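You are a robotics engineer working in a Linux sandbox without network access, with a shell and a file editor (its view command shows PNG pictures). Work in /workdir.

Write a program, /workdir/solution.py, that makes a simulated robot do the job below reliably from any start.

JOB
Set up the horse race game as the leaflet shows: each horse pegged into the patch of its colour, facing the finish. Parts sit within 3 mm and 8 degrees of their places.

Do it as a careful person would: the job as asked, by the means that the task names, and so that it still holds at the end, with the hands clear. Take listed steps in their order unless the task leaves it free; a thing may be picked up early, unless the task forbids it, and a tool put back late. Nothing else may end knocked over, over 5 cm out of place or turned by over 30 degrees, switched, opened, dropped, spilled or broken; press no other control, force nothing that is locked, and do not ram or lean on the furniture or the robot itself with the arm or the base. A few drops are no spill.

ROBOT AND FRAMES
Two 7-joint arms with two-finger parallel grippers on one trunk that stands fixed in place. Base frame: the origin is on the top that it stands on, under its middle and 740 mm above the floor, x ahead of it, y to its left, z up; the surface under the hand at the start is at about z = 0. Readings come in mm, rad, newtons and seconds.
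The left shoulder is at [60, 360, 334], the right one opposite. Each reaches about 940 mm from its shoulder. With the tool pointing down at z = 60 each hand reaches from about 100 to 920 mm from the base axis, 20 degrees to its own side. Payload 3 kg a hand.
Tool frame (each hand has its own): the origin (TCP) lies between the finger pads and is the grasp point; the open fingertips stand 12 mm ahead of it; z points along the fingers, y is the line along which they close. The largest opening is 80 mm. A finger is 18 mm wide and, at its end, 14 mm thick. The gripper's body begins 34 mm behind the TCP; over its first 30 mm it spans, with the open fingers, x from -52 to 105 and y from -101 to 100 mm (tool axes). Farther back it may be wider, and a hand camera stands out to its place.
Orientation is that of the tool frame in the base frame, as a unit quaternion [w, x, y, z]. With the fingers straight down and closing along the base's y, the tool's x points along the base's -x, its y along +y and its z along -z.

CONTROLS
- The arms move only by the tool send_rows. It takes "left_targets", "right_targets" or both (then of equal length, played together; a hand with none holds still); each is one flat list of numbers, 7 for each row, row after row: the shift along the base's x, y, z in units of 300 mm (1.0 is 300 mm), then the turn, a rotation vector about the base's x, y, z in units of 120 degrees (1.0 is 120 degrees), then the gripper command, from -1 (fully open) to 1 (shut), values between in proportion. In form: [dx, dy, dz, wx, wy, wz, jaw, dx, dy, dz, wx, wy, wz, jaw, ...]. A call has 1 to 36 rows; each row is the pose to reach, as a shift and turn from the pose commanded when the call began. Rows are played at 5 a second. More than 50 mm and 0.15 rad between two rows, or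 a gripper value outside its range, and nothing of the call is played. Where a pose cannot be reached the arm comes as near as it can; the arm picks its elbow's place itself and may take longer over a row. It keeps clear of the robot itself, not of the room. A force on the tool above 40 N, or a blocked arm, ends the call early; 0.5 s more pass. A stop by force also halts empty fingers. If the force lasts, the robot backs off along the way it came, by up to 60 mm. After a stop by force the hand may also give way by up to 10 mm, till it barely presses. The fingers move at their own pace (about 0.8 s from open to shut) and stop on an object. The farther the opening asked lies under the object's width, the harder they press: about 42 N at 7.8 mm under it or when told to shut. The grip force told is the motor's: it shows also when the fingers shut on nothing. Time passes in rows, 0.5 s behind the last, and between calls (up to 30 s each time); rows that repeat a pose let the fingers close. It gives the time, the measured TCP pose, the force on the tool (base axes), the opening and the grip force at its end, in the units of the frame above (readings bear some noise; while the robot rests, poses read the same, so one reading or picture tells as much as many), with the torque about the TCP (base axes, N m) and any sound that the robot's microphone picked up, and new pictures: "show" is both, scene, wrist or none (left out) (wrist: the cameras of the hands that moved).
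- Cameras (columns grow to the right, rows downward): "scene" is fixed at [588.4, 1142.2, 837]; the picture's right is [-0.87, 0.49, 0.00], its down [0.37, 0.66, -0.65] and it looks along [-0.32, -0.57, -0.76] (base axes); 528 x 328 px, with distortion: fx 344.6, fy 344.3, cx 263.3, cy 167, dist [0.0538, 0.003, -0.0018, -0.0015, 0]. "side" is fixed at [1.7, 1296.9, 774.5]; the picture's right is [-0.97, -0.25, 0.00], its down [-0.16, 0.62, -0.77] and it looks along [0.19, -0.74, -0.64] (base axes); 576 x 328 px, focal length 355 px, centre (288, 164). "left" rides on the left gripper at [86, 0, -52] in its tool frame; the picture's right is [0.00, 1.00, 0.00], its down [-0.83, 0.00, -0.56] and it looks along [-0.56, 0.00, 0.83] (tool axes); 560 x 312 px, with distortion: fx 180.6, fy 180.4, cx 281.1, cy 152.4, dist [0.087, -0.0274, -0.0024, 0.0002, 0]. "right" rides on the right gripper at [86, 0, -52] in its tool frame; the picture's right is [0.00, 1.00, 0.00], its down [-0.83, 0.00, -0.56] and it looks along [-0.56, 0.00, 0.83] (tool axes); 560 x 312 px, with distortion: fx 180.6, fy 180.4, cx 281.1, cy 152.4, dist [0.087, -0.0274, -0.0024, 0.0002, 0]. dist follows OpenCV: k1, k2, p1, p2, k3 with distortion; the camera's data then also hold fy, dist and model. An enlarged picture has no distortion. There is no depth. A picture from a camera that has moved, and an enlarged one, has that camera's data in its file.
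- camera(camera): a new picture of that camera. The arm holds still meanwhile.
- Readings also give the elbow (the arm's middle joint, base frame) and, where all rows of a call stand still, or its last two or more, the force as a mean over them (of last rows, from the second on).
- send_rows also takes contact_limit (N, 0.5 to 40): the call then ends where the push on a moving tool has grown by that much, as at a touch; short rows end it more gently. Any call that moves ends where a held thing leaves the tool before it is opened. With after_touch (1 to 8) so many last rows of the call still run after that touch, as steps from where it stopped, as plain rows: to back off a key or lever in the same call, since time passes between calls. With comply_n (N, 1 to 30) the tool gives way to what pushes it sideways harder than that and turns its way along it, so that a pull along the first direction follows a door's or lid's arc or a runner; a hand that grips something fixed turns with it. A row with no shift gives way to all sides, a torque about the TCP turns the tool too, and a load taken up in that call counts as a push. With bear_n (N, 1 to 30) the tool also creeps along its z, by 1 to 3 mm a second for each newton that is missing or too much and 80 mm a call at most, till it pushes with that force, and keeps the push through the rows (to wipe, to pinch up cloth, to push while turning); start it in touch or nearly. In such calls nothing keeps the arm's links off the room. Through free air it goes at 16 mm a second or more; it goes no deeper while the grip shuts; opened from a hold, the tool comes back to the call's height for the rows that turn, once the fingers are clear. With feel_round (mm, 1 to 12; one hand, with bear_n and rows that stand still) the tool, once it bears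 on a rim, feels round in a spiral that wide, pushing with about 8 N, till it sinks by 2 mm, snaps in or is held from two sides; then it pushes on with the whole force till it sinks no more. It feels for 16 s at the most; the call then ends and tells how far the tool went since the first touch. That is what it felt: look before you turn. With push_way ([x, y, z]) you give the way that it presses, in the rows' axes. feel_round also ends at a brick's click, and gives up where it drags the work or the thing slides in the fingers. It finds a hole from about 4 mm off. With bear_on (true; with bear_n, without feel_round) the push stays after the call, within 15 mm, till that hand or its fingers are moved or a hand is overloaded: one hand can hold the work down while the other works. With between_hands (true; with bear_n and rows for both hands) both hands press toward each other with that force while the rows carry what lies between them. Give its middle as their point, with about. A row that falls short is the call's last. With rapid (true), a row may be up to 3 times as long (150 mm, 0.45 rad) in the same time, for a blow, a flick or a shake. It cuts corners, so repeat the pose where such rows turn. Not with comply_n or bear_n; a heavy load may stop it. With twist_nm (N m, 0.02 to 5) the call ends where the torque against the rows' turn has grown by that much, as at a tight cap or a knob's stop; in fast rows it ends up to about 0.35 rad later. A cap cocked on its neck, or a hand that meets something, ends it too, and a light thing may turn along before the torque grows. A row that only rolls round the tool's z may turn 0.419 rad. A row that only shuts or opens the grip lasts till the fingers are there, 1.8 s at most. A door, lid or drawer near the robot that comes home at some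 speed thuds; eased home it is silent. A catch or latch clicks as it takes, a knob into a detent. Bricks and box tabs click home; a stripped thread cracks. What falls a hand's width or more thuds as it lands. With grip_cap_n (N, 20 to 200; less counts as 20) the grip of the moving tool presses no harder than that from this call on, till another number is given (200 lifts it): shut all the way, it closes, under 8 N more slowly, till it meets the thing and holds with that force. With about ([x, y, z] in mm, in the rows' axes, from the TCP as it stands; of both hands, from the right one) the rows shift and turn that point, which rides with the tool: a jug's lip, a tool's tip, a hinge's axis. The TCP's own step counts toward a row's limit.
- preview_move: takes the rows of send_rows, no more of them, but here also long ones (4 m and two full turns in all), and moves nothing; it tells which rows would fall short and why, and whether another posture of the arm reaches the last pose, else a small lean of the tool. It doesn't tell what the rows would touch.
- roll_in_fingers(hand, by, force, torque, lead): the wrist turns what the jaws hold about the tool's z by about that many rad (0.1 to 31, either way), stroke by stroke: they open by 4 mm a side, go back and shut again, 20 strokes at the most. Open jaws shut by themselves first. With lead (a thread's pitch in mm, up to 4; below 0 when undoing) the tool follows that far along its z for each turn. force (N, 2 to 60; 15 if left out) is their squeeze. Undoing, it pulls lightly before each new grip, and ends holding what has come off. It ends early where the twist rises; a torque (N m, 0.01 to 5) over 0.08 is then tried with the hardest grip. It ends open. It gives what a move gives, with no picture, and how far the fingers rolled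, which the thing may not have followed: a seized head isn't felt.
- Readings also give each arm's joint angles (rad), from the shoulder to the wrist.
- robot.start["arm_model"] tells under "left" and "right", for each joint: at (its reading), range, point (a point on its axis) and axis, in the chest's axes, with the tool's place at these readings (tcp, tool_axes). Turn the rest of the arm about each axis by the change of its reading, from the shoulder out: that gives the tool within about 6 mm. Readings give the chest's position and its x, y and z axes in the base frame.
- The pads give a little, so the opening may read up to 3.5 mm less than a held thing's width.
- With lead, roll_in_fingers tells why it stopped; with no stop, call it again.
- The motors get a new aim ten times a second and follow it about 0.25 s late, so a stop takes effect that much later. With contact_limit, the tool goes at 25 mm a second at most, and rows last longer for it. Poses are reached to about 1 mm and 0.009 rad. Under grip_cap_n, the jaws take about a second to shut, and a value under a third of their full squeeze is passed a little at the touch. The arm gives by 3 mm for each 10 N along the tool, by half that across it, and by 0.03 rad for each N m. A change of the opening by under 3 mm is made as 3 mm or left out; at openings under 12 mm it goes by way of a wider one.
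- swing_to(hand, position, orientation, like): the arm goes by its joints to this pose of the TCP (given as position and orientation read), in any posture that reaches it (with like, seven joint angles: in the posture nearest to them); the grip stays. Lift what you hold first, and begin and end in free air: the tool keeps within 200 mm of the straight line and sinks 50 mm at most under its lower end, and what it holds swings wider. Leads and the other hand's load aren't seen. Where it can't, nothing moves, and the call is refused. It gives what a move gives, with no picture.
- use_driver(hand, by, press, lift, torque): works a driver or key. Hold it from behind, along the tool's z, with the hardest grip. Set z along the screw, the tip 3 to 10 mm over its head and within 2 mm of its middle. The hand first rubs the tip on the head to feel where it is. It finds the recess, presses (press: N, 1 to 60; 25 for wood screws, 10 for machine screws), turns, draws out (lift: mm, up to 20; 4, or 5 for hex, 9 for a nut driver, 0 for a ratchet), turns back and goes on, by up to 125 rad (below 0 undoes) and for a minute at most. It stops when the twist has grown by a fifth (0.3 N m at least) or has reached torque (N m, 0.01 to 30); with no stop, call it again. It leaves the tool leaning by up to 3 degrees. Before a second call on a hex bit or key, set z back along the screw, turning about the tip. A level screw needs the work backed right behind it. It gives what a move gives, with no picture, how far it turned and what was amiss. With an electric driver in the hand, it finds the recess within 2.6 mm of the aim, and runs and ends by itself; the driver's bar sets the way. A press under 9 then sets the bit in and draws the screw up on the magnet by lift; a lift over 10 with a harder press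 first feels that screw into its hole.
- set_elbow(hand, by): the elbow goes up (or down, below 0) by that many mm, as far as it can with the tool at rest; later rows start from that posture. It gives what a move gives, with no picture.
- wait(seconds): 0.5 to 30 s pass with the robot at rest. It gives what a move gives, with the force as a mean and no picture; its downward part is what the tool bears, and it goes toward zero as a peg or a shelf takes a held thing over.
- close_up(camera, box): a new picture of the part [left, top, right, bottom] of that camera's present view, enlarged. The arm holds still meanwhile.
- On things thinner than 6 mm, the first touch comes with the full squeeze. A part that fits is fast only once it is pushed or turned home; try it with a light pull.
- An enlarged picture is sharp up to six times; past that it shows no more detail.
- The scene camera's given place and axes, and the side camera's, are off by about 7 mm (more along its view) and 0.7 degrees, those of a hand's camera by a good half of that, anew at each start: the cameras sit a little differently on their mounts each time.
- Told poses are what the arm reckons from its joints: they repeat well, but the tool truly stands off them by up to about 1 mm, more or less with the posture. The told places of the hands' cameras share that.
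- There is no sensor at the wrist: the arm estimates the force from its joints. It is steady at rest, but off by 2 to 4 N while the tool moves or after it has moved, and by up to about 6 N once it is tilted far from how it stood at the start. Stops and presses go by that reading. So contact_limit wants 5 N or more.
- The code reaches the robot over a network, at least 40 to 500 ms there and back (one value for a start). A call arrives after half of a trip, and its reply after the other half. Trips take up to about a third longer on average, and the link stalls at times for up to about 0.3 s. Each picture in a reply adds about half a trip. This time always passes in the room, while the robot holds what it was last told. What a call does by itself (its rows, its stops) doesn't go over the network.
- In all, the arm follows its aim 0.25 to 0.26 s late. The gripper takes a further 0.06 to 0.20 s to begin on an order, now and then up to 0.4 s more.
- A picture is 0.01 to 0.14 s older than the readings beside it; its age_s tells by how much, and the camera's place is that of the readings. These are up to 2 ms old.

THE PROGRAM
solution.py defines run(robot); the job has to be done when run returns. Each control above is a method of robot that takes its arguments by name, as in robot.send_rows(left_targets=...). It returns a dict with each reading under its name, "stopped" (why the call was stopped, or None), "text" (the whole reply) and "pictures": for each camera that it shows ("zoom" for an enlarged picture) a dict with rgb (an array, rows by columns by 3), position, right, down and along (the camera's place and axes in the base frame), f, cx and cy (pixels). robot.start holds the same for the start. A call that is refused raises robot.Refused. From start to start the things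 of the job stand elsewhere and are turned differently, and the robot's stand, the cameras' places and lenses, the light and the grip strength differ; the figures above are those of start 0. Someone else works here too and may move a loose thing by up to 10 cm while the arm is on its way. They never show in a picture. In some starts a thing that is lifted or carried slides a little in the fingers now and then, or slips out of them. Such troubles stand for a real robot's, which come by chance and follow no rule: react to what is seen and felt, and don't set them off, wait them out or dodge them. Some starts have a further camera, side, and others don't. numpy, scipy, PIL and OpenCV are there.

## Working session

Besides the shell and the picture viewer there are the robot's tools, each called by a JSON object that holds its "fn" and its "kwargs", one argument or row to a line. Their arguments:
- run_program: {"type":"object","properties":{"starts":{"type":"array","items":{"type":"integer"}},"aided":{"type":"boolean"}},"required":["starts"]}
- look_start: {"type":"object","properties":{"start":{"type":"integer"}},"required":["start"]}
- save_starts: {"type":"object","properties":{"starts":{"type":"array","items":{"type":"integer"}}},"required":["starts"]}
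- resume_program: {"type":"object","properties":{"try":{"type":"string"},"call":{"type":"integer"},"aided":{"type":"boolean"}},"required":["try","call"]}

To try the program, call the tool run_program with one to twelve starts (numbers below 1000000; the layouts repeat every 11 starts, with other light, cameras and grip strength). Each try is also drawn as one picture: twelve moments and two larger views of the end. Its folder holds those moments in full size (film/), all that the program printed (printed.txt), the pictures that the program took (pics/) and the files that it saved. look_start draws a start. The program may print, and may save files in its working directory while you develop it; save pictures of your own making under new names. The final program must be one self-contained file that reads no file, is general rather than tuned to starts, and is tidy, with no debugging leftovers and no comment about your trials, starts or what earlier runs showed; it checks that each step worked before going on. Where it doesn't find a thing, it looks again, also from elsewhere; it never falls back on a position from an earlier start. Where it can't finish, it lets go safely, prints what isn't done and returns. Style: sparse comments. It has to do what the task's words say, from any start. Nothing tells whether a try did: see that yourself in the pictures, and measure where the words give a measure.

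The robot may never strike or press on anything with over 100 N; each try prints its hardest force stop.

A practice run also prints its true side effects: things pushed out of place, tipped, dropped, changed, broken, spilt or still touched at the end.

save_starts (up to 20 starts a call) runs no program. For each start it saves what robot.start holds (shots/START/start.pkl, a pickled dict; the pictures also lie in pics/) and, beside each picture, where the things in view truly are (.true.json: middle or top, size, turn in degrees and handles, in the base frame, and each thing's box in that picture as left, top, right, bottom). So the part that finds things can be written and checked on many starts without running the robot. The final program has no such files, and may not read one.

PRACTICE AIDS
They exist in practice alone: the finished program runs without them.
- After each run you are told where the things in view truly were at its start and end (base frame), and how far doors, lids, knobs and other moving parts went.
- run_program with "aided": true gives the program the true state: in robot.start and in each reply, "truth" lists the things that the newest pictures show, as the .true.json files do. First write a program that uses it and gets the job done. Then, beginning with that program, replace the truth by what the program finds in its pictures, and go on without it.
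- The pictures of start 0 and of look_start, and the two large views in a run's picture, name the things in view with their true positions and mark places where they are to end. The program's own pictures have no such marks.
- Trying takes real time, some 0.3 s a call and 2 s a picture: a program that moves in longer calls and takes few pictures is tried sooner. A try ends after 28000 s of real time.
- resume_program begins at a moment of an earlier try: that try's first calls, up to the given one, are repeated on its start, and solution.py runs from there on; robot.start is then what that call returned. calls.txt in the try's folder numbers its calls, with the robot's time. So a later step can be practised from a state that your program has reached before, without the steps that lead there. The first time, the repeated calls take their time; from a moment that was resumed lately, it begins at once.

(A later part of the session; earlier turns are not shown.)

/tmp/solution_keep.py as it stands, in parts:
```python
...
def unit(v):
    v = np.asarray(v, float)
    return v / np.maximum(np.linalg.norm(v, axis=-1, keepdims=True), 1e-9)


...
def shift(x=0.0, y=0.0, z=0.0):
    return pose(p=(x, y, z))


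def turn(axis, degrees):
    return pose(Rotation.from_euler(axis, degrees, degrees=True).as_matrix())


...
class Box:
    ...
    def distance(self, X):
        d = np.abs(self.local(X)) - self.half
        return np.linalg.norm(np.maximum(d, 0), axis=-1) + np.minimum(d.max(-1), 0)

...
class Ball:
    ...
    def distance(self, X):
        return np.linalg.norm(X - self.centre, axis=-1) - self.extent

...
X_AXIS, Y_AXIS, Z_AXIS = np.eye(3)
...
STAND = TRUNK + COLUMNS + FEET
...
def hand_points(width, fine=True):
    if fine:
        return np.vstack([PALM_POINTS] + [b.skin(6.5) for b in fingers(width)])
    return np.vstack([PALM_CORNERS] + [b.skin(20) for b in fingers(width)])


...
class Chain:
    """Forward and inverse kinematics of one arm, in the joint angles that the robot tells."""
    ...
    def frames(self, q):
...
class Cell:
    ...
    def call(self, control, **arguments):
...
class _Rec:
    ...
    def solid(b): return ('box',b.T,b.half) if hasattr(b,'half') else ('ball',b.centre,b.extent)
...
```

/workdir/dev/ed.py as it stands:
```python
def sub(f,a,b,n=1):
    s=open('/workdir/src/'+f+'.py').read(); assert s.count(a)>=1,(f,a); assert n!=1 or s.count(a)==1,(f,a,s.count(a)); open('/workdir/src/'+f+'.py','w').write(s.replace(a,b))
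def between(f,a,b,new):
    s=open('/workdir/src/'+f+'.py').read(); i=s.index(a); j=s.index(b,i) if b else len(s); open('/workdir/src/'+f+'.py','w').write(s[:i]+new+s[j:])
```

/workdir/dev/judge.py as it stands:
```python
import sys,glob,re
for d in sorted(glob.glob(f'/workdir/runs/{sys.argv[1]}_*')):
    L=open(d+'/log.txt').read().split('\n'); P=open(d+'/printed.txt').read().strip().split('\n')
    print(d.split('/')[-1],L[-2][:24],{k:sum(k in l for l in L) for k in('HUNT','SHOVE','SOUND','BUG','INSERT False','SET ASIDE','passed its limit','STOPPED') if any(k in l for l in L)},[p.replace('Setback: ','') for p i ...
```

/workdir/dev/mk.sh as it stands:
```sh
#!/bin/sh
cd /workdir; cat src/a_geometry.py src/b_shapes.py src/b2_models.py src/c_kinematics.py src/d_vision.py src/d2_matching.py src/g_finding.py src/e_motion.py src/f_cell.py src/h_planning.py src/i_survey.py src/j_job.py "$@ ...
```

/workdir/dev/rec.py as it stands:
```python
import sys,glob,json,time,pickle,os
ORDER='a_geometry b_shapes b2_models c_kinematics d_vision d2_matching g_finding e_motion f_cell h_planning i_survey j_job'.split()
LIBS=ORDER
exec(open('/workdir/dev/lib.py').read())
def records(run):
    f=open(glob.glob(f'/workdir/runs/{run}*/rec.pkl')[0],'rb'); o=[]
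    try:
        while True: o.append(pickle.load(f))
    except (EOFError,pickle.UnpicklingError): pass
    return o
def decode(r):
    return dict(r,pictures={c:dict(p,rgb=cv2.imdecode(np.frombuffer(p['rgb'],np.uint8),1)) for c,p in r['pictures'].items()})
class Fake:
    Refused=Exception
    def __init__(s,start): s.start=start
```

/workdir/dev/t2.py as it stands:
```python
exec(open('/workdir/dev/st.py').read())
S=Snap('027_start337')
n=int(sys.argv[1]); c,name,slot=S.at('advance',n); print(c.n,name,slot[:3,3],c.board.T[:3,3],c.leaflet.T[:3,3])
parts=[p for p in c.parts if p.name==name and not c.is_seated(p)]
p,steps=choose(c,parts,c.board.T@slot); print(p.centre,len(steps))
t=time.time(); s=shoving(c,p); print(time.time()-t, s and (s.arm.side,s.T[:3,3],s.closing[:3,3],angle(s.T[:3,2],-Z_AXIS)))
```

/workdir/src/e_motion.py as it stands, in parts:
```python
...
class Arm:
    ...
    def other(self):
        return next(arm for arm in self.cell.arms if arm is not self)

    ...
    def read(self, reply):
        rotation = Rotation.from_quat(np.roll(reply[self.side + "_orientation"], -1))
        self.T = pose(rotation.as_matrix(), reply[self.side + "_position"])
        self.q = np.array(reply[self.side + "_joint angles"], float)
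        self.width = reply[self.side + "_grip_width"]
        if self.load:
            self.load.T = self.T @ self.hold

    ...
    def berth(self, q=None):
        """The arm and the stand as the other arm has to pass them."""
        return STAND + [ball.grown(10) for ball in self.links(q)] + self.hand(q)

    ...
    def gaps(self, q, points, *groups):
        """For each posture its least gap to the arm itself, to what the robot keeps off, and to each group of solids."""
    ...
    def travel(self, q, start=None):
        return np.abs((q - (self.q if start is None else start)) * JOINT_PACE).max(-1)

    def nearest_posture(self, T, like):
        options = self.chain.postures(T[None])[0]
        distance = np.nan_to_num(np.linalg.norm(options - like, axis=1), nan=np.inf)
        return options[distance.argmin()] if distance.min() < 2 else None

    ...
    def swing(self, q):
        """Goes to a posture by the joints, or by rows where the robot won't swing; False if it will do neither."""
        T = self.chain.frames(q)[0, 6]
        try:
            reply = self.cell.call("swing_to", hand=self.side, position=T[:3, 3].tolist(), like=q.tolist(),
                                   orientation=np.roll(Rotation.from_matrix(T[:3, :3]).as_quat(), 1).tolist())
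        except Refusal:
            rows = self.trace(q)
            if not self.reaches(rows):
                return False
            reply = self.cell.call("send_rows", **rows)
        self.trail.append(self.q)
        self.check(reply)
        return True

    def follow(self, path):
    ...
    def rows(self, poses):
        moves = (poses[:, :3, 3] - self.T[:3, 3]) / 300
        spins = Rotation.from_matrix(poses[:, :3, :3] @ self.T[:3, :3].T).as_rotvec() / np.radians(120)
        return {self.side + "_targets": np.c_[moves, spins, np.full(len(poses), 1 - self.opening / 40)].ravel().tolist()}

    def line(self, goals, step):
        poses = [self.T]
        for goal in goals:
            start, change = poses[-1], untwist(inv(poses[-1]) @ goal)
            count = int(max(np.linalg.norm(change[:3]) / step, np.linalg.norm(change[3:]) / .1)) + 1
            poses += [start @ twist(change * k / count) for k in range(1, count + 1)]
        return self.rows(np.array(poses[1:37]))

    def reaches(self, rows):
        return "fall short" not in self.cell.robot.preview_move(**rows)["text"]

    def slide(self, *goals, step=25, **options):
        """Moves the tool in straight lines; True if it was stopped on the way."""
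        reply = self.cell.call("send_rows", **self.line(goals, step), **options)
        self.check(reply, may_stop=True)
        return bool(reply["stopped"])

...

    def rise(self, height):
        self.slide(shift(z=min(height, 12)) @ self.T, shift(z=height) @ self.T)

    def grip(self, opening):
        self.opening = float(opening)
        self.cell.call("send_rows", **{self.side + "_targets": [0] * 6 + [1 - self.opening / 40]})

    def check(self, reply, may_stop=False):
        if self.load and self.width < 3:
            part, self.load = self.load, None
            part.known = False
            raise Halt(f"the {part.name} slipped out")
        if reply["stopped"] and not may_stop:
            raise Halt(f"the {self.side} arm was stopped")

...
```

{"fn": "resume_program", "kwargs": {
  "try": "056_start1217",
  "call": 208
}}

```text
start 1217: the program ran to its end; ended at 368 s after 9 calls; force stops 0; side effects: rg black is still touched; picture: runs/060_start1217/film.png
truly, at the start (base frame, mm): race track board middle [335.0, 380.0, 11.0], turned -90.0 degrees; red horse middle [480.0, 681.0, 25.0], turned -138.0 degrees; blue horse middle [124.0, 643.0, 25.0], turned 101.0 degrees; yellow horse middle [471.0, 625.0, 25.0], turned -10.0 degrees; purple horse middle [135.0, 491.0, 25.0], turned -30.0 degrees; orange horse middle [400.0, 637.0, 35.0], turned -90.0 degrees; black horse middle [178.0, 647.0, 6.0], turned 148.0 degrees; white fence middle [241.0, 117.0, 30.0], turned -96.0 degrees; white fence middle [285.0, 112.0, 30.0], turned -96.0 degrees; white fence middle [111.0, 142.0, 20.0], turned 42.0 degrees; white fence middle [375.0, 103.0, 30.0], turned -96.0 degrees; striped post middle [434.0, 146.0, 58.0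], turned -96.0 degrees; striped post middle [430.0, 98.0, 58.0], turned -96.0 degrees; little gold cup middle [516.0, 105.0, 25.0], turned 85.0 degrees; finish beam middle [335.0, -4.0, 13.0], turned -90.0 degrees; race game leaflet middle [607.0, 381.0, 133.0], turned -94.0 degrees
truly, at the end (base frame, mm): race track board middle [335.0, 380.0, 11.0], turned -90.0 degrees; red horse middle [425.0, 512.0, 37.0], turned -90.0 degrees; blue horse middle [389.0, 448.0, 37.0], turned -90.0 degrees; yellow horse middle [353.0, 512.0, 37.0], turned -91.0 degrees; purple horse middle [135.0, 491.0, 25.0], turned -30.0 degrees; orange horse middle [400.0, 637.0, 35.0], turned -90.0 degrees; black horse middle [248.0, 446.0, 41.0], turned -91.0 degrees; white fence middle [375.0, 103.0, 30.0], turned -96.0 degrees; striped post middle [430.0, 98.0, 58.0], turned -96.0 degrees; little gold cup middle [516.0, 105.0, 25.0], turned 85.0 degrees; finish beam middle [335.0, -4.0, 13.0], turned -90.0 degrees; horse block middle [325.0, 680.0, 10.0], turned -90.0 degrees; fence block middle [340.0, 107.0, 10.0], turned -96.0 degrees; race game leaflet middle [607.0, 381.0, 133.0], turned -94.0 degrees
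own gaps [[177.1924955    1.87137693  25.        ]]
preview_move ["right hand would fall short: row 1, 2, 3 (row 1: the arm would meet the robot's body; short by 20.0 mm and 0.0 rad; another posture of the arm reaches the last pose)"]
[ 0.80446043  1.07564411  0.65999469  1.38996749 -0.53969278  0.39016774
 -3.19370017] [ 0.792  1.234  0.695  1.306 -0.71   0.367 -3.131]
[[ 0.   0.   0. ]
 [ 0.1  0.5 10.1]
 [ 0.2  0.7 20.2]
 [ 0.2  0.8 30.2]
 [ 0.2  0.7 40.2]
 [ 0.1  0.5 50.1]
 [-0.  -0.  60. ]]
set_elbow ['right_position: [248.9, 426.4, 53.4]', 'right_force: [-1.3, 2.4, 6.9]', 'right_joint angles: [0.993, 1.108, 0.424, 1.349, -0.131, 0.281, -3.464]', 'right_elbow: [204.0, -76.9, 408.0]']
preview_move ["right hand would fall short: row 1, 2, 3 (row 1: the arm would meet the robot's body; short by 16.0 mm and 0.0 rad; another posture of the arm reaches the last pose)"]
set_elbow ['right_position: [248.9, 426.4, 53.4]', 'right_force: [-1.1, 2.8, 7.1]', 'right_joint angles: [0.805, 1.223, 0.674, 1.309, -0.672, 0.358, -3.15]', 'right_elbow: [244.2, -94.0, 381.0]', 'right hand out of reach, approached as far as the arm can: row 1']
preview_move ["right hand would fall short: row 1, 2, 3 (row 1: the arm would meet the robot's body; short by 20.0 mm and 0.0 rad; another posture of the arm reaches the last pose)"]
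send_rows ['right_position: [248.9, 426.4, 53.4]', 'right_force: [-1.1, 3.1, 7.1]', 'right_joint angles: [0.805, 1.223, 0.674, 1.309, -0.672, 0.358, -3.152]', 'right_elbow: [244.2, -94.0, 381.0]', "right hand out of reach, approached as far as the arm can: row 1 (row 1: the arm would meet the robot's body; short by 12.0 mm and 0.0 rad)"]
```

```bash
cd /workdir; cp dev/solution_056.py solution.py; cat runs/059_start1217/printed.txt | cut -c1-520
```

```text
cat: runs/059_start1217/printed.txt: No such file or directory
```

```bash
cd /workdir; python3 - <<'E'
t=open('/tmp/t1b.py').read()
open('/tmp/t2.py','w').write(t.replace('TEST','''for d in ([0,0,12],[1,0,12],[2,0,12],[3,0,12],[0,0,3]):
        print(d); a.reaches(a.line([shift(*d)@a.T],25))
    for ax,an in (('x',2),('x',-2),('y',2),('y',-2),('z',2),('z',-2)):
        print(ax,an); a.reaches(a.line([shift(*a.T[:3,3])@shift(z=12)@turn(ax,an)@shift(*-a.T[:3,3])@a.T],25))
    T=a.chain.frames(q)[0,6]
    try: c.call("swing_to", hand=a.side, position=T[:3, 3].tolist(), like=q.tolist(),orientation=np.roll(Rotation.from_matrix(T[:3, :3]).as_quat(), 1).tolist())
    except Exception as e: print('refused',e.__cause__)
    print('own gaps',a.gaps(a.q,hand_points(10,fine=False),a.other.berth()))'''))
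E
sh dev/mk.sh /tmp/t2.py
```

```text
(no output)
```

{"fn": "resume_program", "kwargs": {
  "try": "056_start1217",
  "call": 208
}}

```text
start 1217: the program ran to its end; ended at 366 s after 16 calls; force stops 0; side effects: rg black is still touched; picture: runs/061_start1217/film.png
truly, at the start (base frame, mm): race track board middle [335.0, 380.0, 11.0], turned -90.0 degrees; red horse middle [480.0, 681.0, 25.0], turned -138.0 degrees; blue horse middle [124.0, 643.0, 25.0], turned 101.0 degrees; yellow horse middle [471.0, 625.0, 25.0], turned -10.0 degrees; purple horse middle [135.0, 491.0, 25.0], turned -30.0 degrees; orange horse middle [400.0, 637.0, 35.0], turned -90.0 degrees; black horse middle [178.0, 647.0, 6.0], turned 148.0 degrees; white fence middle [241.0, 117.0, 30.0], turned -96.0 degrees; white fence middle [285.0, 112.0, 30.0], turned -96.0 degrees; white fence middle [111.0, 142.0, 20.0], turned 42.0 degrees; white fence middle [375.0, 103.0, 30.0], turned -96.0 degrees; striped post middle [434.0, 146.0, 58.0], turned -96.0 degrees; striped post middle [430.0, 98.0, 58.0], turned -96.0 degrees; little gold cup middle [516.0, 105.0, 25.0], turned 85.0 degrees; finish beam middle [335.0, -4.0, 13.0], turned -90.0 degrees; race game leaflet middle [607.0, 381.0, 133.0], turned -94.0 degrees
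truly, at the end (base frame, mm): race track board middle [334.0, 379.0, 11.0], turned -90.0 degrees; red horse middle [423.0, 511.0, 37.0], turned -90.0 degrees; blue horse middle [388.0, 447.0, 37.0], turned -90.0 degrees; yellow horse middle [351.0, 511.0, 37.0], turned -90.0 degrees; purple horse middle [135.0, 491.0, 25.0], turned -30.0 degrees; orange horse middle [400.0, 637.0, 35.0], turned -90.0 degrees; black horse middle [247.0, 445.0, 100.0], turned -90.0 degrees; white fence middle [375.0, 103.0, 30.0], turned -96.0 degrees; striped post middle [430.0, 98.0, 58.0], turned -96.0 degrees; little gold cup middle [516.0, 105.0, 25.0], turned 85.0 degrees; finish beam middle [335.0, -4.0, 13.0], turned -90.0 degrees; horse block middle [325.0, 680.0, 10.0], turned -90.0 degrees; fence block middle [340.0, 107.0, 10.0], turned -96.0 degrees; race game leaflet middle [607.0, 381.0, 133.0], turned -94.0 degrees
own gaps [[177.1924955    1.87137693  25.        ]]
preview_move ["right hand would fall short: row 1, 2, 3 (row 1: the arm would meet the robot's body; short by 20.0 mm and 0.0 rad; another posture of the arm reaches the last pose)"]
[ 0.80446043  1.07564411  0.65999469  1.38996749 -0.53969278  0.39016774
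 -3.19370017] [ 0.792  1.234  0.695  1.306 -0.71   0.367 -3.131]
[[ 0.   0.   0. ]
 [ 0.1  0.5 10.1]
 [ 0.2  0.7 20.2]
 [ 0.2  0.8 30.2]
 [ 0.2  0.7 40.2]
 [ 0.1  0.5 50.1]
 [-0.  -0.  60. ]]
[0, 0, 12]
preview_move ["right hand would fall short: row 1 (row 1: the arm would meet the robot's body; short by 12.0 mm and 0.0 rad; another posture of the arm reaches the last pose)"]
[1, 0, 12]
preview_move ['every row is in reach']
[2, 0, 12]
preview_move ['every row is in reach']
[3, 0, 12]
preview_move ['every row is in reach']
[0, 0, 3]
preview_move ['every row is in reach']
x 2
preview_move ["right hand would fall short: row 1 (row 1: the arm would meet the robot's body; short by 12.0 mm and 0.035 rad; no clear posture reaches the last pose from here; it does "]
x -2
preview_move ['every row is in reach']
y 2
preview_move ['every row is in reach']
y -2
preview_move ["right hand would fall short: row 1 (row 1: the arm would meet the robot's body; short by 12.0 mm and 0.035 rad; no clear posture reaches the last pose from here; it does "]
z 2
preview_move ['every row is in reach']
z -2
preview_move ["right hand would fall short: row 1 (row 1: the arm would meet the robot's body; short by 12.0 mm and 0.035 rad; no clear posture reaches the last pose from here; it does "]
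swing_to ['right_position: [248.7, 426.5, 112.8]', 'right_force: [-0.6, -0.1, 0.4]', 'right_joint angles: [0.806, 1.077, 0.658, 1.386, -0.534, 0.398, -3.194]', 'right_elbow: [236.9, -101.9, 425.8]']
own gaps [[176.21333341   2.54555912  16.05475352]]
```

```bash
cd /workdir; cp dev/solution_056.py solution.py; cat $(ls -d runs/* | tail -1)/printed.txt | cut -c1-330
```

```text
own gaps [[177.1924955    1.87137693  25.        ]]
preview_move ["right hand would fall short: row 1, 2, 3 (row 1: the arm would meet the robot's body; short by 20.0 mm and 0.0 rad; another posture of the arm reaches the last pose)"]
[ 0.80446043  1.07564411  0.65999469  1.38996749 -0.53969278  0.39016774
 -3.19370017] [ 0.792  1.234  0.695  1.306 -0.71   0.367 -3.131]
[[ 0.   0.   0. ]
 [ 0.1  0.5 10.1]
 [ 0.2  0.7 20.2]
 [ 0.2  0.8 30.2]
 [ 0.2  0.7 40.2]
 [ 0.1  0.5 50.1]
 [-0.  -0.  60. ]]
[0, 0, 12]
preview_move ["right hand would fall short: row 1 (row 1: the arm would meet the robot's body; short by 12.0 mm and 0.0 rad; another posture of the arm reaches the last pose)"]
[1, 0, 12]
preview_move ['every row is in reach']
[2, 0, 12]
preview_move ['every row is in reach']
[3, 0, 12]
preview_move ['every row is in reach']
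[0, 0, 3]
preview_move ['every row is in reach']
x 2
preview_move ["right hand would fall short: row 1 (row 1: the arm would meet the robot's body; short by 12.0 mm and 0.035 rad; no clear posture reaches the last pose from here; it does "]
x -2
preview_move ['every row is in reach']
y 2
preview_move ['every row is in reach']
y -2
preview_move ["right hand would fall short: row 1 (row 1: the arm would meet the robot's body; short by 12.0 mm and 0.035 rad; no clear posture reaches the last pose from here; it does "]
z 2
preview_move ['every row is in reach']
z -2
preview_move ["right hand would fall short: row 1 (row 1: the arm would meet the robot's body; short by 12.0 mm and 0.035 rad; no clear posture reaches the last pose from here; it does "]
swing_to ['right_position: [248.7, 426.5, 112.8]', 'right_force: [-0.6, -0.1, 0.4]', 'right_joint angles: [0.806, 1.077, 0.658, 1.386, -0.534, 0.398, -3.194]', 'right_elbow: [236.9, -101.9, 425.8]']
own gaps [[176.21333341   2.54555912  16.05475352]]
```

```bash
cd /workdir; grep -l "board was not where" runs/*/printed.txt; for f in $(grep -l "board was not where" runs/*/printed.txt); do d=$(dirname $f); [ -f $d/log.txt ] && grep -E " board \[|not where" $d/log.txt | cut -c1-110; done; sed -n 1,160p src/a_geometry.py | grep -n -A22 "^class Ball"; sed -n 225,271p src/i_survey.py
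```

```text
runs/017_start0/printed.txt
runs/031_start668/printed.txt
runs/056_start1217/printed.txt
   1    0.0    5    search board [(0.9, 334, 461, 11), (0.89, 334, 461, 11), (0.51, 334, 461, 11), (0.51, 334,
  11   18.7   10    search board [(0.99, 319, 465, 11), (0.99, 320, 465, 11), (0.5, 319, 465, 11), (0.5, 319, 
 495  879.6  243    search board [(1.0, 315, 467, 11), (1.0, 315, 467, 11), (0.6, 315, 475, 11), (0.52, 315, 4
 495  879.6  243 HALT in place the board was not where it had been
   1    0.0    4    search board [(0.93, 346, -494, 11), (0.93, 346, -494, 11), (0.65, 347, -486, 11), (0.63, 
   9   15.1    6    search board [(0.98, 337, -517, 12), (0.56, 338, -509, 12), (0.53, 338, -509, 12), (0.53, 
   9   15.1    6 board [ 337.3 -517.2   22. ] -91.8
 429 1003.7  713    search board [(0.91, 325, -513, 11), (0.91, 325, -513, 11), (0.5, 325, -513, 11), (0.35, 3
 429 1003.7  713 board [ 324.9 -513.2   22. ] -88.7
 429 1003.7  713 HALT in place the board was not where it had been
111:class Ball:
112-    def __init__(self, centre, radius):
113-        self.centre, self.extent = np.array(centre, float), radius
114-
115-    def grown(self, margin):
116-        return Ball(self.centre, self.extent + margin)
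117-
118-    def distance(self, X):
119-        return np.linalg.norm(X - self.centre, axis=-1) - self.extent
120-
121-    def hides(self, X, eye):
122-        ray = X - eye
123-        nearest = np.clip(ray @ (self.centre - eye) / dot(ray, ray), 0, 1)
124-        return self.distance(eye + ray * nearest[..., None]) < 0
125-
126-
127-def clearance(solids, X, cap=25.0):
128-    """Distance of points from the nearest solid, up to cap."""
129-    flat = X.reshape(-1, 3)
130-    gap = np.full(len(flat), float(cap))
131-    lo, hi = flat.min(0, initial=np.inf) - cap, flat.max(0, initial=-np.inf) + cap
132-    for solid in solids:
133-        if (solid.centre - solid.extent < hi).all() and (solid.centre + solid.extent > lo).all():
    if last is not None:
        rounds.insert(0, [spots_round(cell, part.centre, reach) for reach in (125, 90)])
        for post in cell.parts if part.shape is BEAM else ():
            if post.shape is POST and cell.is_seated(post) and np.linalg.norm((post.centre - part.centre)[:2]) < 200:
                post.known = False
    part.T, part.known = None, False
    for left, regions in zip(range(len(rounds))[::-1], rounds):
        for spots in regions:
            views = [*tour(cell, spots, views), *views]
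        take_stock(cell, views, None if left else part)
        if part.known:
            return
        if last is not None:
            part.not_at.append(apply(last, part.shape.centre))
    raise Lost(f"the {part.name} was not found")


def get_ready(cell):
    """Finds the board, learns the hands' cameras and surveys the table."""
    glimpse = glimpse_board(cell)
    for arm in cell.arms:
        if arm.T[2, 3] < OUTLOOK_HEIGHT:
            arm.rise(OUTLOOK_HEIGHT + 10 - arm.T[2, 3])
    for arm in cell.arms:
        arm.choose_rest()
        arm.park()
    if glimpse.score < SURE:
        glimpse = max(glimpse, glimpse_board(cell), key=lambda find: find.score)
    if glimpse.T is None:
        raise Halt("the board was not found")
    cell.board.T = glimpse.T
    for _ in range(3):
        find_board(cell)
        for arm in cell.arms:
            arm.choose_rest()
        near, far = sorted(cell.arms, key=lambda arm: abs(arm.chain.shoulder[1] - cell.board.centre[1]))
        if align_camera(near, 4, 30):
            break
    else:
        raise Halt("the board could not be measured")
    far.reluctance = 0 if align_camera(far, 3, .5) else 4
    views = []
    for _ in range(2):
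        if cell.leaflet.T is None or not all(thing.known for thing in cell.blocks + cell.parts):
            views += tour(cell, table_spots(cell), views)
            take_stock(cell, views)
    cell.surveyed = True
```

View /workdir/runs/056_start1220/film.png

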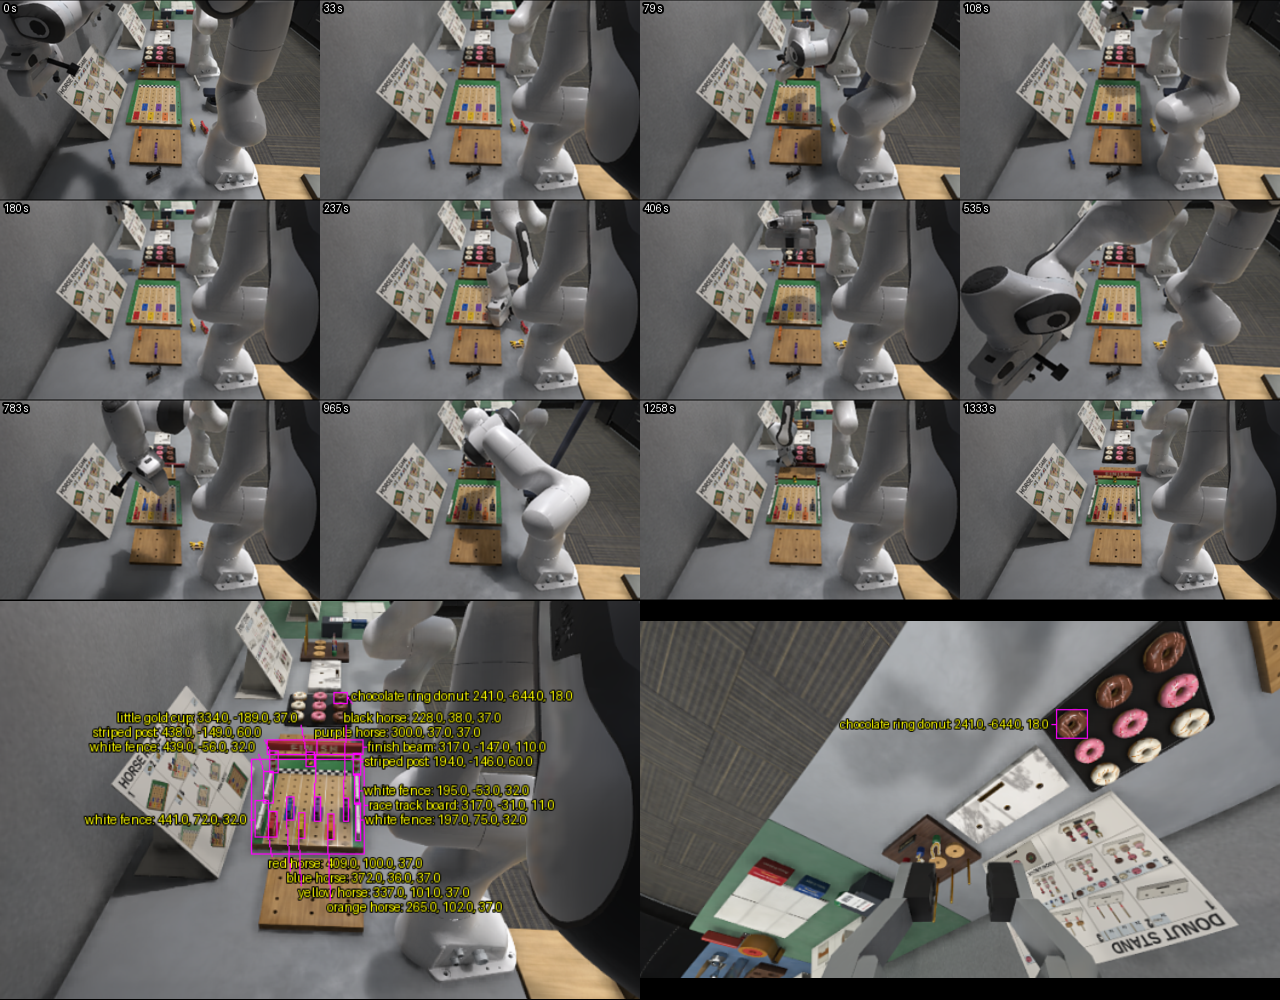

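```bash
cd /workdir; python3 - <<'E'
exec(open('/workdir/dev/ed.py').read())
sub('e_motion','''        self.trail.append(self.q)
        self.check(reply)
        return True
''','''        self.trail.append(self.q)
        self.check(reply, may_stop="robot's body" in str(reply["stopped"]))
        return not reply["stopped"]
''')
sub('e_motion','''or by rows where the robot won't swing; False if it will do neither."""''','''or by rows where the robot won't swing; False if it balks at both."""''')
sub('e_motion','''    def rise(self, height):
        self.slide(shift(z=min(height, 12)) @ self.T, shift(z=height) @ self.T)
''','''    def rise(self, height):
        """Draws the tool straight up: by rows, else by the joints, else edging away from the robot's stand."""
        goal = shift(z=height) @ self.T
        if self.slide(shift(z=min(height, 12)) @ self.T, goal) or self.T[2, 3] > goal[2, 3] - 8:
            return
        q, tip = self.nearest_posture(goal, self.q), self.T[:3, 3]
        if q is None or self.travel(q) > .6 or not self.swing(q):
            away = unit((tip - min(STAND, key=lambda solid: solid.distance(tip)).centre) * [1, 1, 0])
            self.slide(shift(*2 * away + 12 * Z_AXIS) @ self.T, shift(*8 * away) @ goal)
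''')
E
diff -r src src_bak18; python3 - <<'E'
exec(open('/workdir/dev/rec.py').read())
by={0:469,1:276,2:180,3:36,4:385,5:383,6:272,7:380,8:-512,9:478,10:-27}
tot=over=0; rows=[]
for d in sorted(glob.glob('/workdir/runs/04[6-9]*')):
    if not os.path.exists(d+'/rec.pkl'): continue
    R=records(d.split('/')[-1]); b=by[int(d.split('start')[1])%11]; prev=R[0]; ch={s:Chain(R[0],s) for s in('left','right')}; o=0
    for name,k,r in R[1:]:
        if isinstance(r,str) or 'left_position' not in r: continue
        for s in ch:
            if r[s+'_finger_force']>8 and prev[s+'_finger_force']>8 and prev[s+'_grip_width']>3:
                q=np.linspace(prev[s+'_joint angles'],r[s+'_joint angles'],12); P=ch[s].frames(q)[:,6,:3,3]
                L=np.linalg.norm(np.diff(P,axis=0),axis=1); tot+=L.sum(); x=L[(P[1:,1]<b-455)].sum(); over+=x; o+=x
        prev=r
    rows.append((int(d.split('start')[1])%11,round(o)))
print(tot,over,over/tot,sorted(rows))
E
```

```text
diff -r src/e_motion.py src_bak18/e_motion.py
177c177
<         """Goes to a posture by the joints, or by rows where the robot won't swing; False if it balks at both."""
---
>         """Goes to a posture by the joints, or by rows where the robot won't swing; False if it will do neither."""
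188,189c188,189
<         self.check(reply, may_stop="robot's body" in str(reply["stopped"]))
<         return not reply["stopped"]
---
>         self.check(reply)
>         return True
246,253c246
<         """Draws the tool straight up: by rows, else by the joints, else edging away from the robot's stand."""
<         goal = shift(z=height) @ self.T
<         if self.slide(shift(z=min(height, 12)) @ self.T, goal) or self.T[2, 3] > goal[2, 3] - 8:
<             return
<         q, tip = self.nearest_posture(goal, self.q), self.T[:3, 3]
<         if q is None or self.travel(q) > .6 or not self.swing(q):
<             away = unit((tip - min(STAND, key=lambda solid: solid.distance(tip)).centre) * [1, 1, 0])
<             self.slide(shift(*2 * away + 12 * Z_AXIS) @ self.T, shift(*8 * away) @ goal)
---
>         self.slide(shift(z=min(height, 12)) @ self.T, shift(z=height) @ self.T)
439576.18826703046 2887.913085937116 0.0065697668868787504 [(0, 0), (0, 0), (0, 45), (0, 378), (1, 0), (1, 0), (1, 0), (1, 0), (2, 0), (2, 0), (2, 0), (2, 0), (3, 0), (3, 0), (3, 0), (3, 0), (4, 0), (4, 0), (4, 0), (4, 0), (5, 0), (5, 0), (5, 0), (5, 643), (6, 0), (6, 0), (6, 0), (6, 0), (7, 0), (7, 606), (7, 607), (7, 608), (8, 0), (8, 0), (8, 0), (8, 0), (9, 0), (9, 0), (9, 0), (9, 0), (10, 0), (10, 0), (10, 0), (10, 0)]
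```

```bash
cd /workdir; python3 - <<'E'
t=open('/tmp/t1b.py').read()
open('/tmp/t2.py','w').write(t.replace('TEST','''a.swing=lambda q:False
    a.rise(60)'''))
E
sh dev/mk.sh /tmp/t2.py
```

```text
(no output)
```

{"fn": "resume_program", "kwargs": {
  "try": "056_start1217",
  "call": 208
}}

```text
start 1217: the program ran to its end; ended at 366 s after 6 calls; force stops 0; side effects: rg black is still touched; picture: runs/062_start1217/film.png
truly, at the start (base frame, mm): race track board middle [335.0, 380.0, 11.0], turned -90.0 degrees; red horse middle [480.0, 681.0, 25.0], turned -138.0 degrees; blue horse middle [124.0, 643.0, 25.0], turned 101.0 degrees; yellow horse middle [471.0, 625.0, 25.0], turned -10.0 degrees; purple horse middle [135.0, 491.0, 25.0], turned -30.0 degrees; orange horse middle [400.0, 637.0, 35.0], turned -90.0 degrees; black horse middle [178.0, 647.0, 6.0], turned 148.0 degrees; white fence middle [241.0, 117.0, 30.0], turned -96.0 degrees; white fence middle [285.0, 112.0, 30.0], turned -96.0 degrees; white fence middle [111.0, 142.0, 20.0], turned 42.0 degrees; white fence middle [375.0, 103.0, 30.0], turned -96.0 degrees; striped post middle [434.0, 146.0, 58.0], turned -96.0 degrees; striped post middle [430.0, 98.0, 58.0], turned -96.0 degrees; little gold cup middle [516.0, 105.0, 25.0], turned 85.0 degrees; finish beam middle [335.0, -4.0, 13.0], turned -90.0 degrees; race game leaflet middle [607.0, 381.0, 133.0], turned -94.0 degrees
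truly, at the end (base frame, mm): race track board middle [335.0, 378.0, 11.0], turned -90.0 degrees; red horse middle [424.0, 511.0, 37.0], turned -90.0 degrees; blue horse middle [389.0, 446.0, 37.0], turned -90.0 degrees; yellow horse middle [352.0, 511.0, 37.0], turned -90.0 degrees; purple horse middle [135.0, 491.0, 25.0], turned -30.0 degrees; orange horse middle [400.0, 637.0, 35.0], turned -90.0 degrees; black horse middle [255.0, 446.0, 96.0], turned -90.0 degrees; white fence middle [375.0, 103.0, 30.0], turned -96.0 degrees; striped post middle [430.0, 98.0, 58.0], turned -96.0 degrees; little gold cup middle [516.0, 105.0, 25.0], turned 85.0 degrees; finish beam middle [335.0, -4.0, 13.0], turned -90.0 degrees; horse block middle [325.0, 680.0, 10.0], turned -90.0 degrees; fence block middle [340.0, 107.0, 10.0], turned -96.0 degrees; race game leaflet middle [607.0, 381.0, 133.0], turned -94.0 degrees
own gaps [[177.1924955    1.87137693  25.        ]]
preview_move ["right hand would fall short: row 1, 2, 3 (row 1: the arm would meet the robot's body; short by 20.0 mm and 0.0 rad; another posture of the arm reaches the last pose)"]
[ 0.80446043  1.07564411  0.65999469  1.38996749 -0.53969278  0.39016774
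 -3.19370017] [ 0.792  1.234  0.695  1.306 -0.71   0.367 -3.131]
[[ 0.   0.   0. ]
 [ 0.1  0.5 10.1]
 [ 0.2  0.7 20.2]
 [ 0.2  0.8 30.2]
 [ 0.2  0.7 40.2]
 [ 0.1  0.5 50.1]
 [-0.  -0.  60. ]]
send_rows ['right_position: [248.9, 426.4, 53.5]', 'right_force: [-0.6, 2.2, 7.2]', 'right_joint angles: [0.792, 1.234, 0.695, 1.306, -0.71, 0.367, -3.131]', 'right_elbow: [247.1, -96.0, 379.2]', "right hand out of reach, approached as far as the arm can: row 1 (row 1: the arm would meet the robot's body; short by 12.0 mm and 0.0 rad)"]
send_rows ['right_position: [256.6, 426.8, 108.4]', 'right_force: [-0.2, 1.1, 0.4]', 'right_joint angles: [0.754, 1.134, 0.735, 1.353, -0.644, 0.435, -3.159]', 'right_elbow: [250.1, -106.0, 412.2]']
```

```bash
cd /workdir; sh dev/mk.sh dev/wrap.py
```

```text
(no output)
```

{"fn": "run_program", "kwargs": {
  "starts": [1210,1212,1217]
}}

```text
start 1210: the program ran to its end; ended at 864 s after 480 calls; force stops 1, the hardest at 40 N; side effects: none; picture: runs/063_start1210/film.png
truly, at the start (base frame, mm): race track board middle [319.0, 469.0, 11.0], turned -92.0 degrees; red horse middle [503.0, 848.0, 25.0], turned -177.0 degrees; blue horse middle [320.0, 925.0, 25.0], turned -27.0 degrees; yellow horse middle [109.0, 737.0, 25.0], turned 20.0 degrees; purple horse middle [131.0, 869.0, 25.0], turned -136.0 degrees; orange horse middle [459.0, 687.0, 25.0], turned -16.0 degrees; black horse middle [57.0, 604.0, 25.0], turned -25.0 degrees; white fence middle [112.0, 222.0, 5.0], turned 52.0 degrees; white fence middle [79.0, 110.0, 20.0], turned 110.0 degrees; white fence middle [359.0, 203.0, 30.0], turned -90.0 degrees; white fence middle [122.0, 536.0, 20.0], turned 86.0 degrees; striped post middle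 [459.0, 251.0, 58.0], turned -90.0 degrees; striped post middle [459.0, 203.0, 58.0], turned -90.0 degrees; little gold cup middle [459.0, 155.0, 35.0], turned -90.0 degrees; finish beam middle [349.0, 103.0, 13.0], turned -95.0 degrees; vanilla ring donut middle [399.0, 14.0, 18.0], turned -82.0 degrees
truly, at the end (base frame, mm): race track board middle [318.0, 469.0, 11.0], turned -92.0 degrees; red horse middle [412.0, 599.0, 37.0], turned -92.0 degrees; blue horse middle [374.0, 536.0, 37.0], turned -92.0 degrees; yellow horse middle [340.0, 601.0, 37.0], turned -91.0 degrees; purple horse middle [302.0, 538.0, 37.0], turned -92.0 degrees; orange horse middle [268.0, 603.0, 37.0], turned -92.0 degrees; black horse middle [230.0, 539.0, 37.0], turned -92.0 degrees; white fence middle [196.0, 449.0, 32.0], turned 88.0 degrees; white fence middle [200.0, 577.0, 32.0], turned 88.0 degrees; white fence middle [440.0, 442.0, 32.0], turned 88.0 degrees; white fence middle [443.0, 570.0, 32.0], turned -92.0 degrees; striped post middle [437.0, 350.0, 60.0], turned -92.0 degrees; striped post middle [193.0, 357.0, 60.0], turned 14.0 degrees; little gold cup middle [332.0, 311.0, 37.0], turned 118.0 degrees; finish beam middle [316.0, 353.0, 110.0], turned -92.0 degrees
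Setback: the left arm has no way there
The game is set up.

start 1212: the program ran to its end; ended at 887 s after 492 calls; force stops 0; side effects: none; picture: runs/063_start1212/film.png
truly, at the start (base frame, mm): race track board middle [335.0, 180.0, 11.0], turned -90.0 degrees; red horse middle [531.0, 466.0, 25.0], turned -77.0 degrees; blue horse middle [477.0, 602.0, 25.0], turned -172.0 degrees; yellow horse middle [100.0, 173.0, 25.0], turned -136.0 degrees; purple horse middle [112.0, 570.0, 25.0], turned 3.0 degrees; orange horse middle [469.0, 404.0, 25.0], turned -43.0 degrees; black horse middle [378.0, 653.0, 25.0], turned -178.0 degrees; white fence middle [217.0, -130.0, 30.0], turned -54.0 degrees; white fence middle [129.0, -130.0, 20.0], turned -99.0 degrees; white fence middle [316.0, -101.0, 30.0], turned -94.0 degrees; white fence middle [361.0, -104.0, 30.0], turned -94.0 degrees; striped post middle [419.0, -60.0, 58.0], turned -94.0 degrees; striped post middle [416.0, -108.0, 58.0], turned -94.0 degrees; little gold cup middle [501.0, -107.0, 12.0], turned 93.0 degrees; finish beam middle [332.0, -210.0, 13.0], turned -92.0 degrees; race game leaflet middle [608.0, 142.0, 133.0], turned -88.0 degrees
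truly, at the end (base frame, mm): race track board middle [335.0, 181.0, 11.0], turned -90.0 degrees; red horse middle [426.0, 313.0, 37.0], turned -91.0 degrees; blue horse middle [389.0, 249.0, 37.0], turned -90.0 degrees; yellow horse middle [354.0, 312.0, 37.0], turned -90.0 degrees; purple horse middle [317.0, 248.0, 37.0], turned -91.0 degrees; orange horse middle [282.0, 313.0, 37.0], turned -91.0 degrees; black horse middle [246.0, 249.0, 37.0], turned -90.0 degrees; white fence middle [214.0, 285.0, 32.0], turned 89.0 degrees; white fence middle [213.0, 157.0, 32.0], turned -91.0 degrees; white fence middle [457.0, 157.0, 32.0], turned -90.0 degrees; white fence middle [458.0, 284.0, 32.0], turned -90.0 degrees; striped post middle [457.0, 64.0, 60.0], turned 146.0 degrees; striped post middle [213.0, 65.0, 60.0], turned 57.0 degrees; little gold cup middle [353.0, 23.0, 37.0], turned 14.0 degrees; finish beam middle [336.0, 65.0, 110.0], turned -90.0 degrees
The game is set up.

start 1217: the program ran to its end; ended at 1310 s after 763 calls; force stops 0; side effects: none; picture: runs/063_start1217/film.png
truly, at the start (base frame, mm): race track board middle [335.0, 380.0, 11.0], turned -90.0 degrees; red horse middle [480.0, 681.0, 25.0], turned -138.0 degrees; blue horse middle [124.0, 643.0, 25.0], turned 101.0 degrees; yellow horse middle [471.0, 625.0, 25.0], turned -10.0 degrees; purple horse middle [135.0, 491.0, 25.0], turned -30.0 degrees; orange horse middle [400.0, 637.0, 35.0], turned -90.0 degrees; black horse middle [178.0, 647.0, 6.0], turned 148.0 degrees; white fence middle [241.0, 117.0, 30.0], turned -96.0 degrees; white fence middle [285.0, 112.0, 30.0], turned -96.0 degrees; white fence middle [111.0, 142.0, 20.0],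 turned 42.0 degrees; white fence middle [375.0, 103.0, 30.0], turned -96.0 degrees; striped post middle [434.0, 146.0, 58.0], turned -96.0 degrees; striped post middle [430.0, 98.0, 58.0], turned -96.0 degrees; little gold cup middle [516.0, 105.0, 25.0], turned 85.0 degrees; finish beam middle [335.0, -4.0, 13.0], turned -90.0 degrees; race game leaflet middle [607.0, 381.0, 133.0], turned -94.0 degrees
truly, at the end (base frame, mm): race track board middle [335.0, 380.0, 11.0], turned -90.0 degrees; red horse middle [426.0, 512.0, 37.0], turned -90.0 degrees; blue horse middle [389.0, 448.0, 37.0], turned -91.0 degrees; yellow horse middle [353.0, 512.0, 37.0], turned -90.0 degrees; purple horse middle [318.0, 448.0, 37.0], turned -90.0 degrees; orange horse middle [282.0, 512.0, 37.0], turned -90.0 degrees; black horse middle [246.0, 449.0, 37.0], turned -90.0 degrees; white fence middle [214.0, 485.0, 32.0], turned 90.0 degrees; white fence middle [457.0, 356.0, 32.0], turned -90.0 degrees; white fence middle [213.0, 357.0, 32.0], turned 90.0 degrees; white fence middle [457.0, 484.0, 32.0], turned 90.0 degrees; striped post middle [456.0, 263.0, 60.0], turned -125.0 degrees; striped post middle [213.0, 264.0, 60.0], turned -50.0 degrees; little gold cup middle [352.0, 221.0, 37.0], turned 159.0 degrees; finish beam middle [334.0, 264.0, 110.0], turned -90.0 degrees
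Setback: the black horse did not go in
Setback: the board was not where it had been
Setback: the board was not where it had been
Setback: the board was not where it had been
Setback: the board was not where it had been
Setback: the left arm has no way there
The game is set up.
```

```bash
cd /workdir; sh dev/mk.sh; python3 dev/judge.py $(ls runs | tail -1 | cut -c1-3)
```

```text
063_start1210  480  863.5  271 end {'HUNT': 1, 'SHOVE': 1, 'passed its limit': 1} ['the left arm has no way there', 'The game is set up.']
063_start1212  492  886.9  224 end {'HUNT': 1, 'INSERT False': 2} ['The game is set up.']
063_start1217  763 1309.5  354 end {'HUNT': 1, 'INSERT False': 4, 'SET ASIDE': 1} ['the black horse did not go in', 'the board was not where it had been', 'the board was not where it had been', 'the board was not where it had been', 'the board was not where it had been', 'the left arm has no way there', 'The game is set up.']
```

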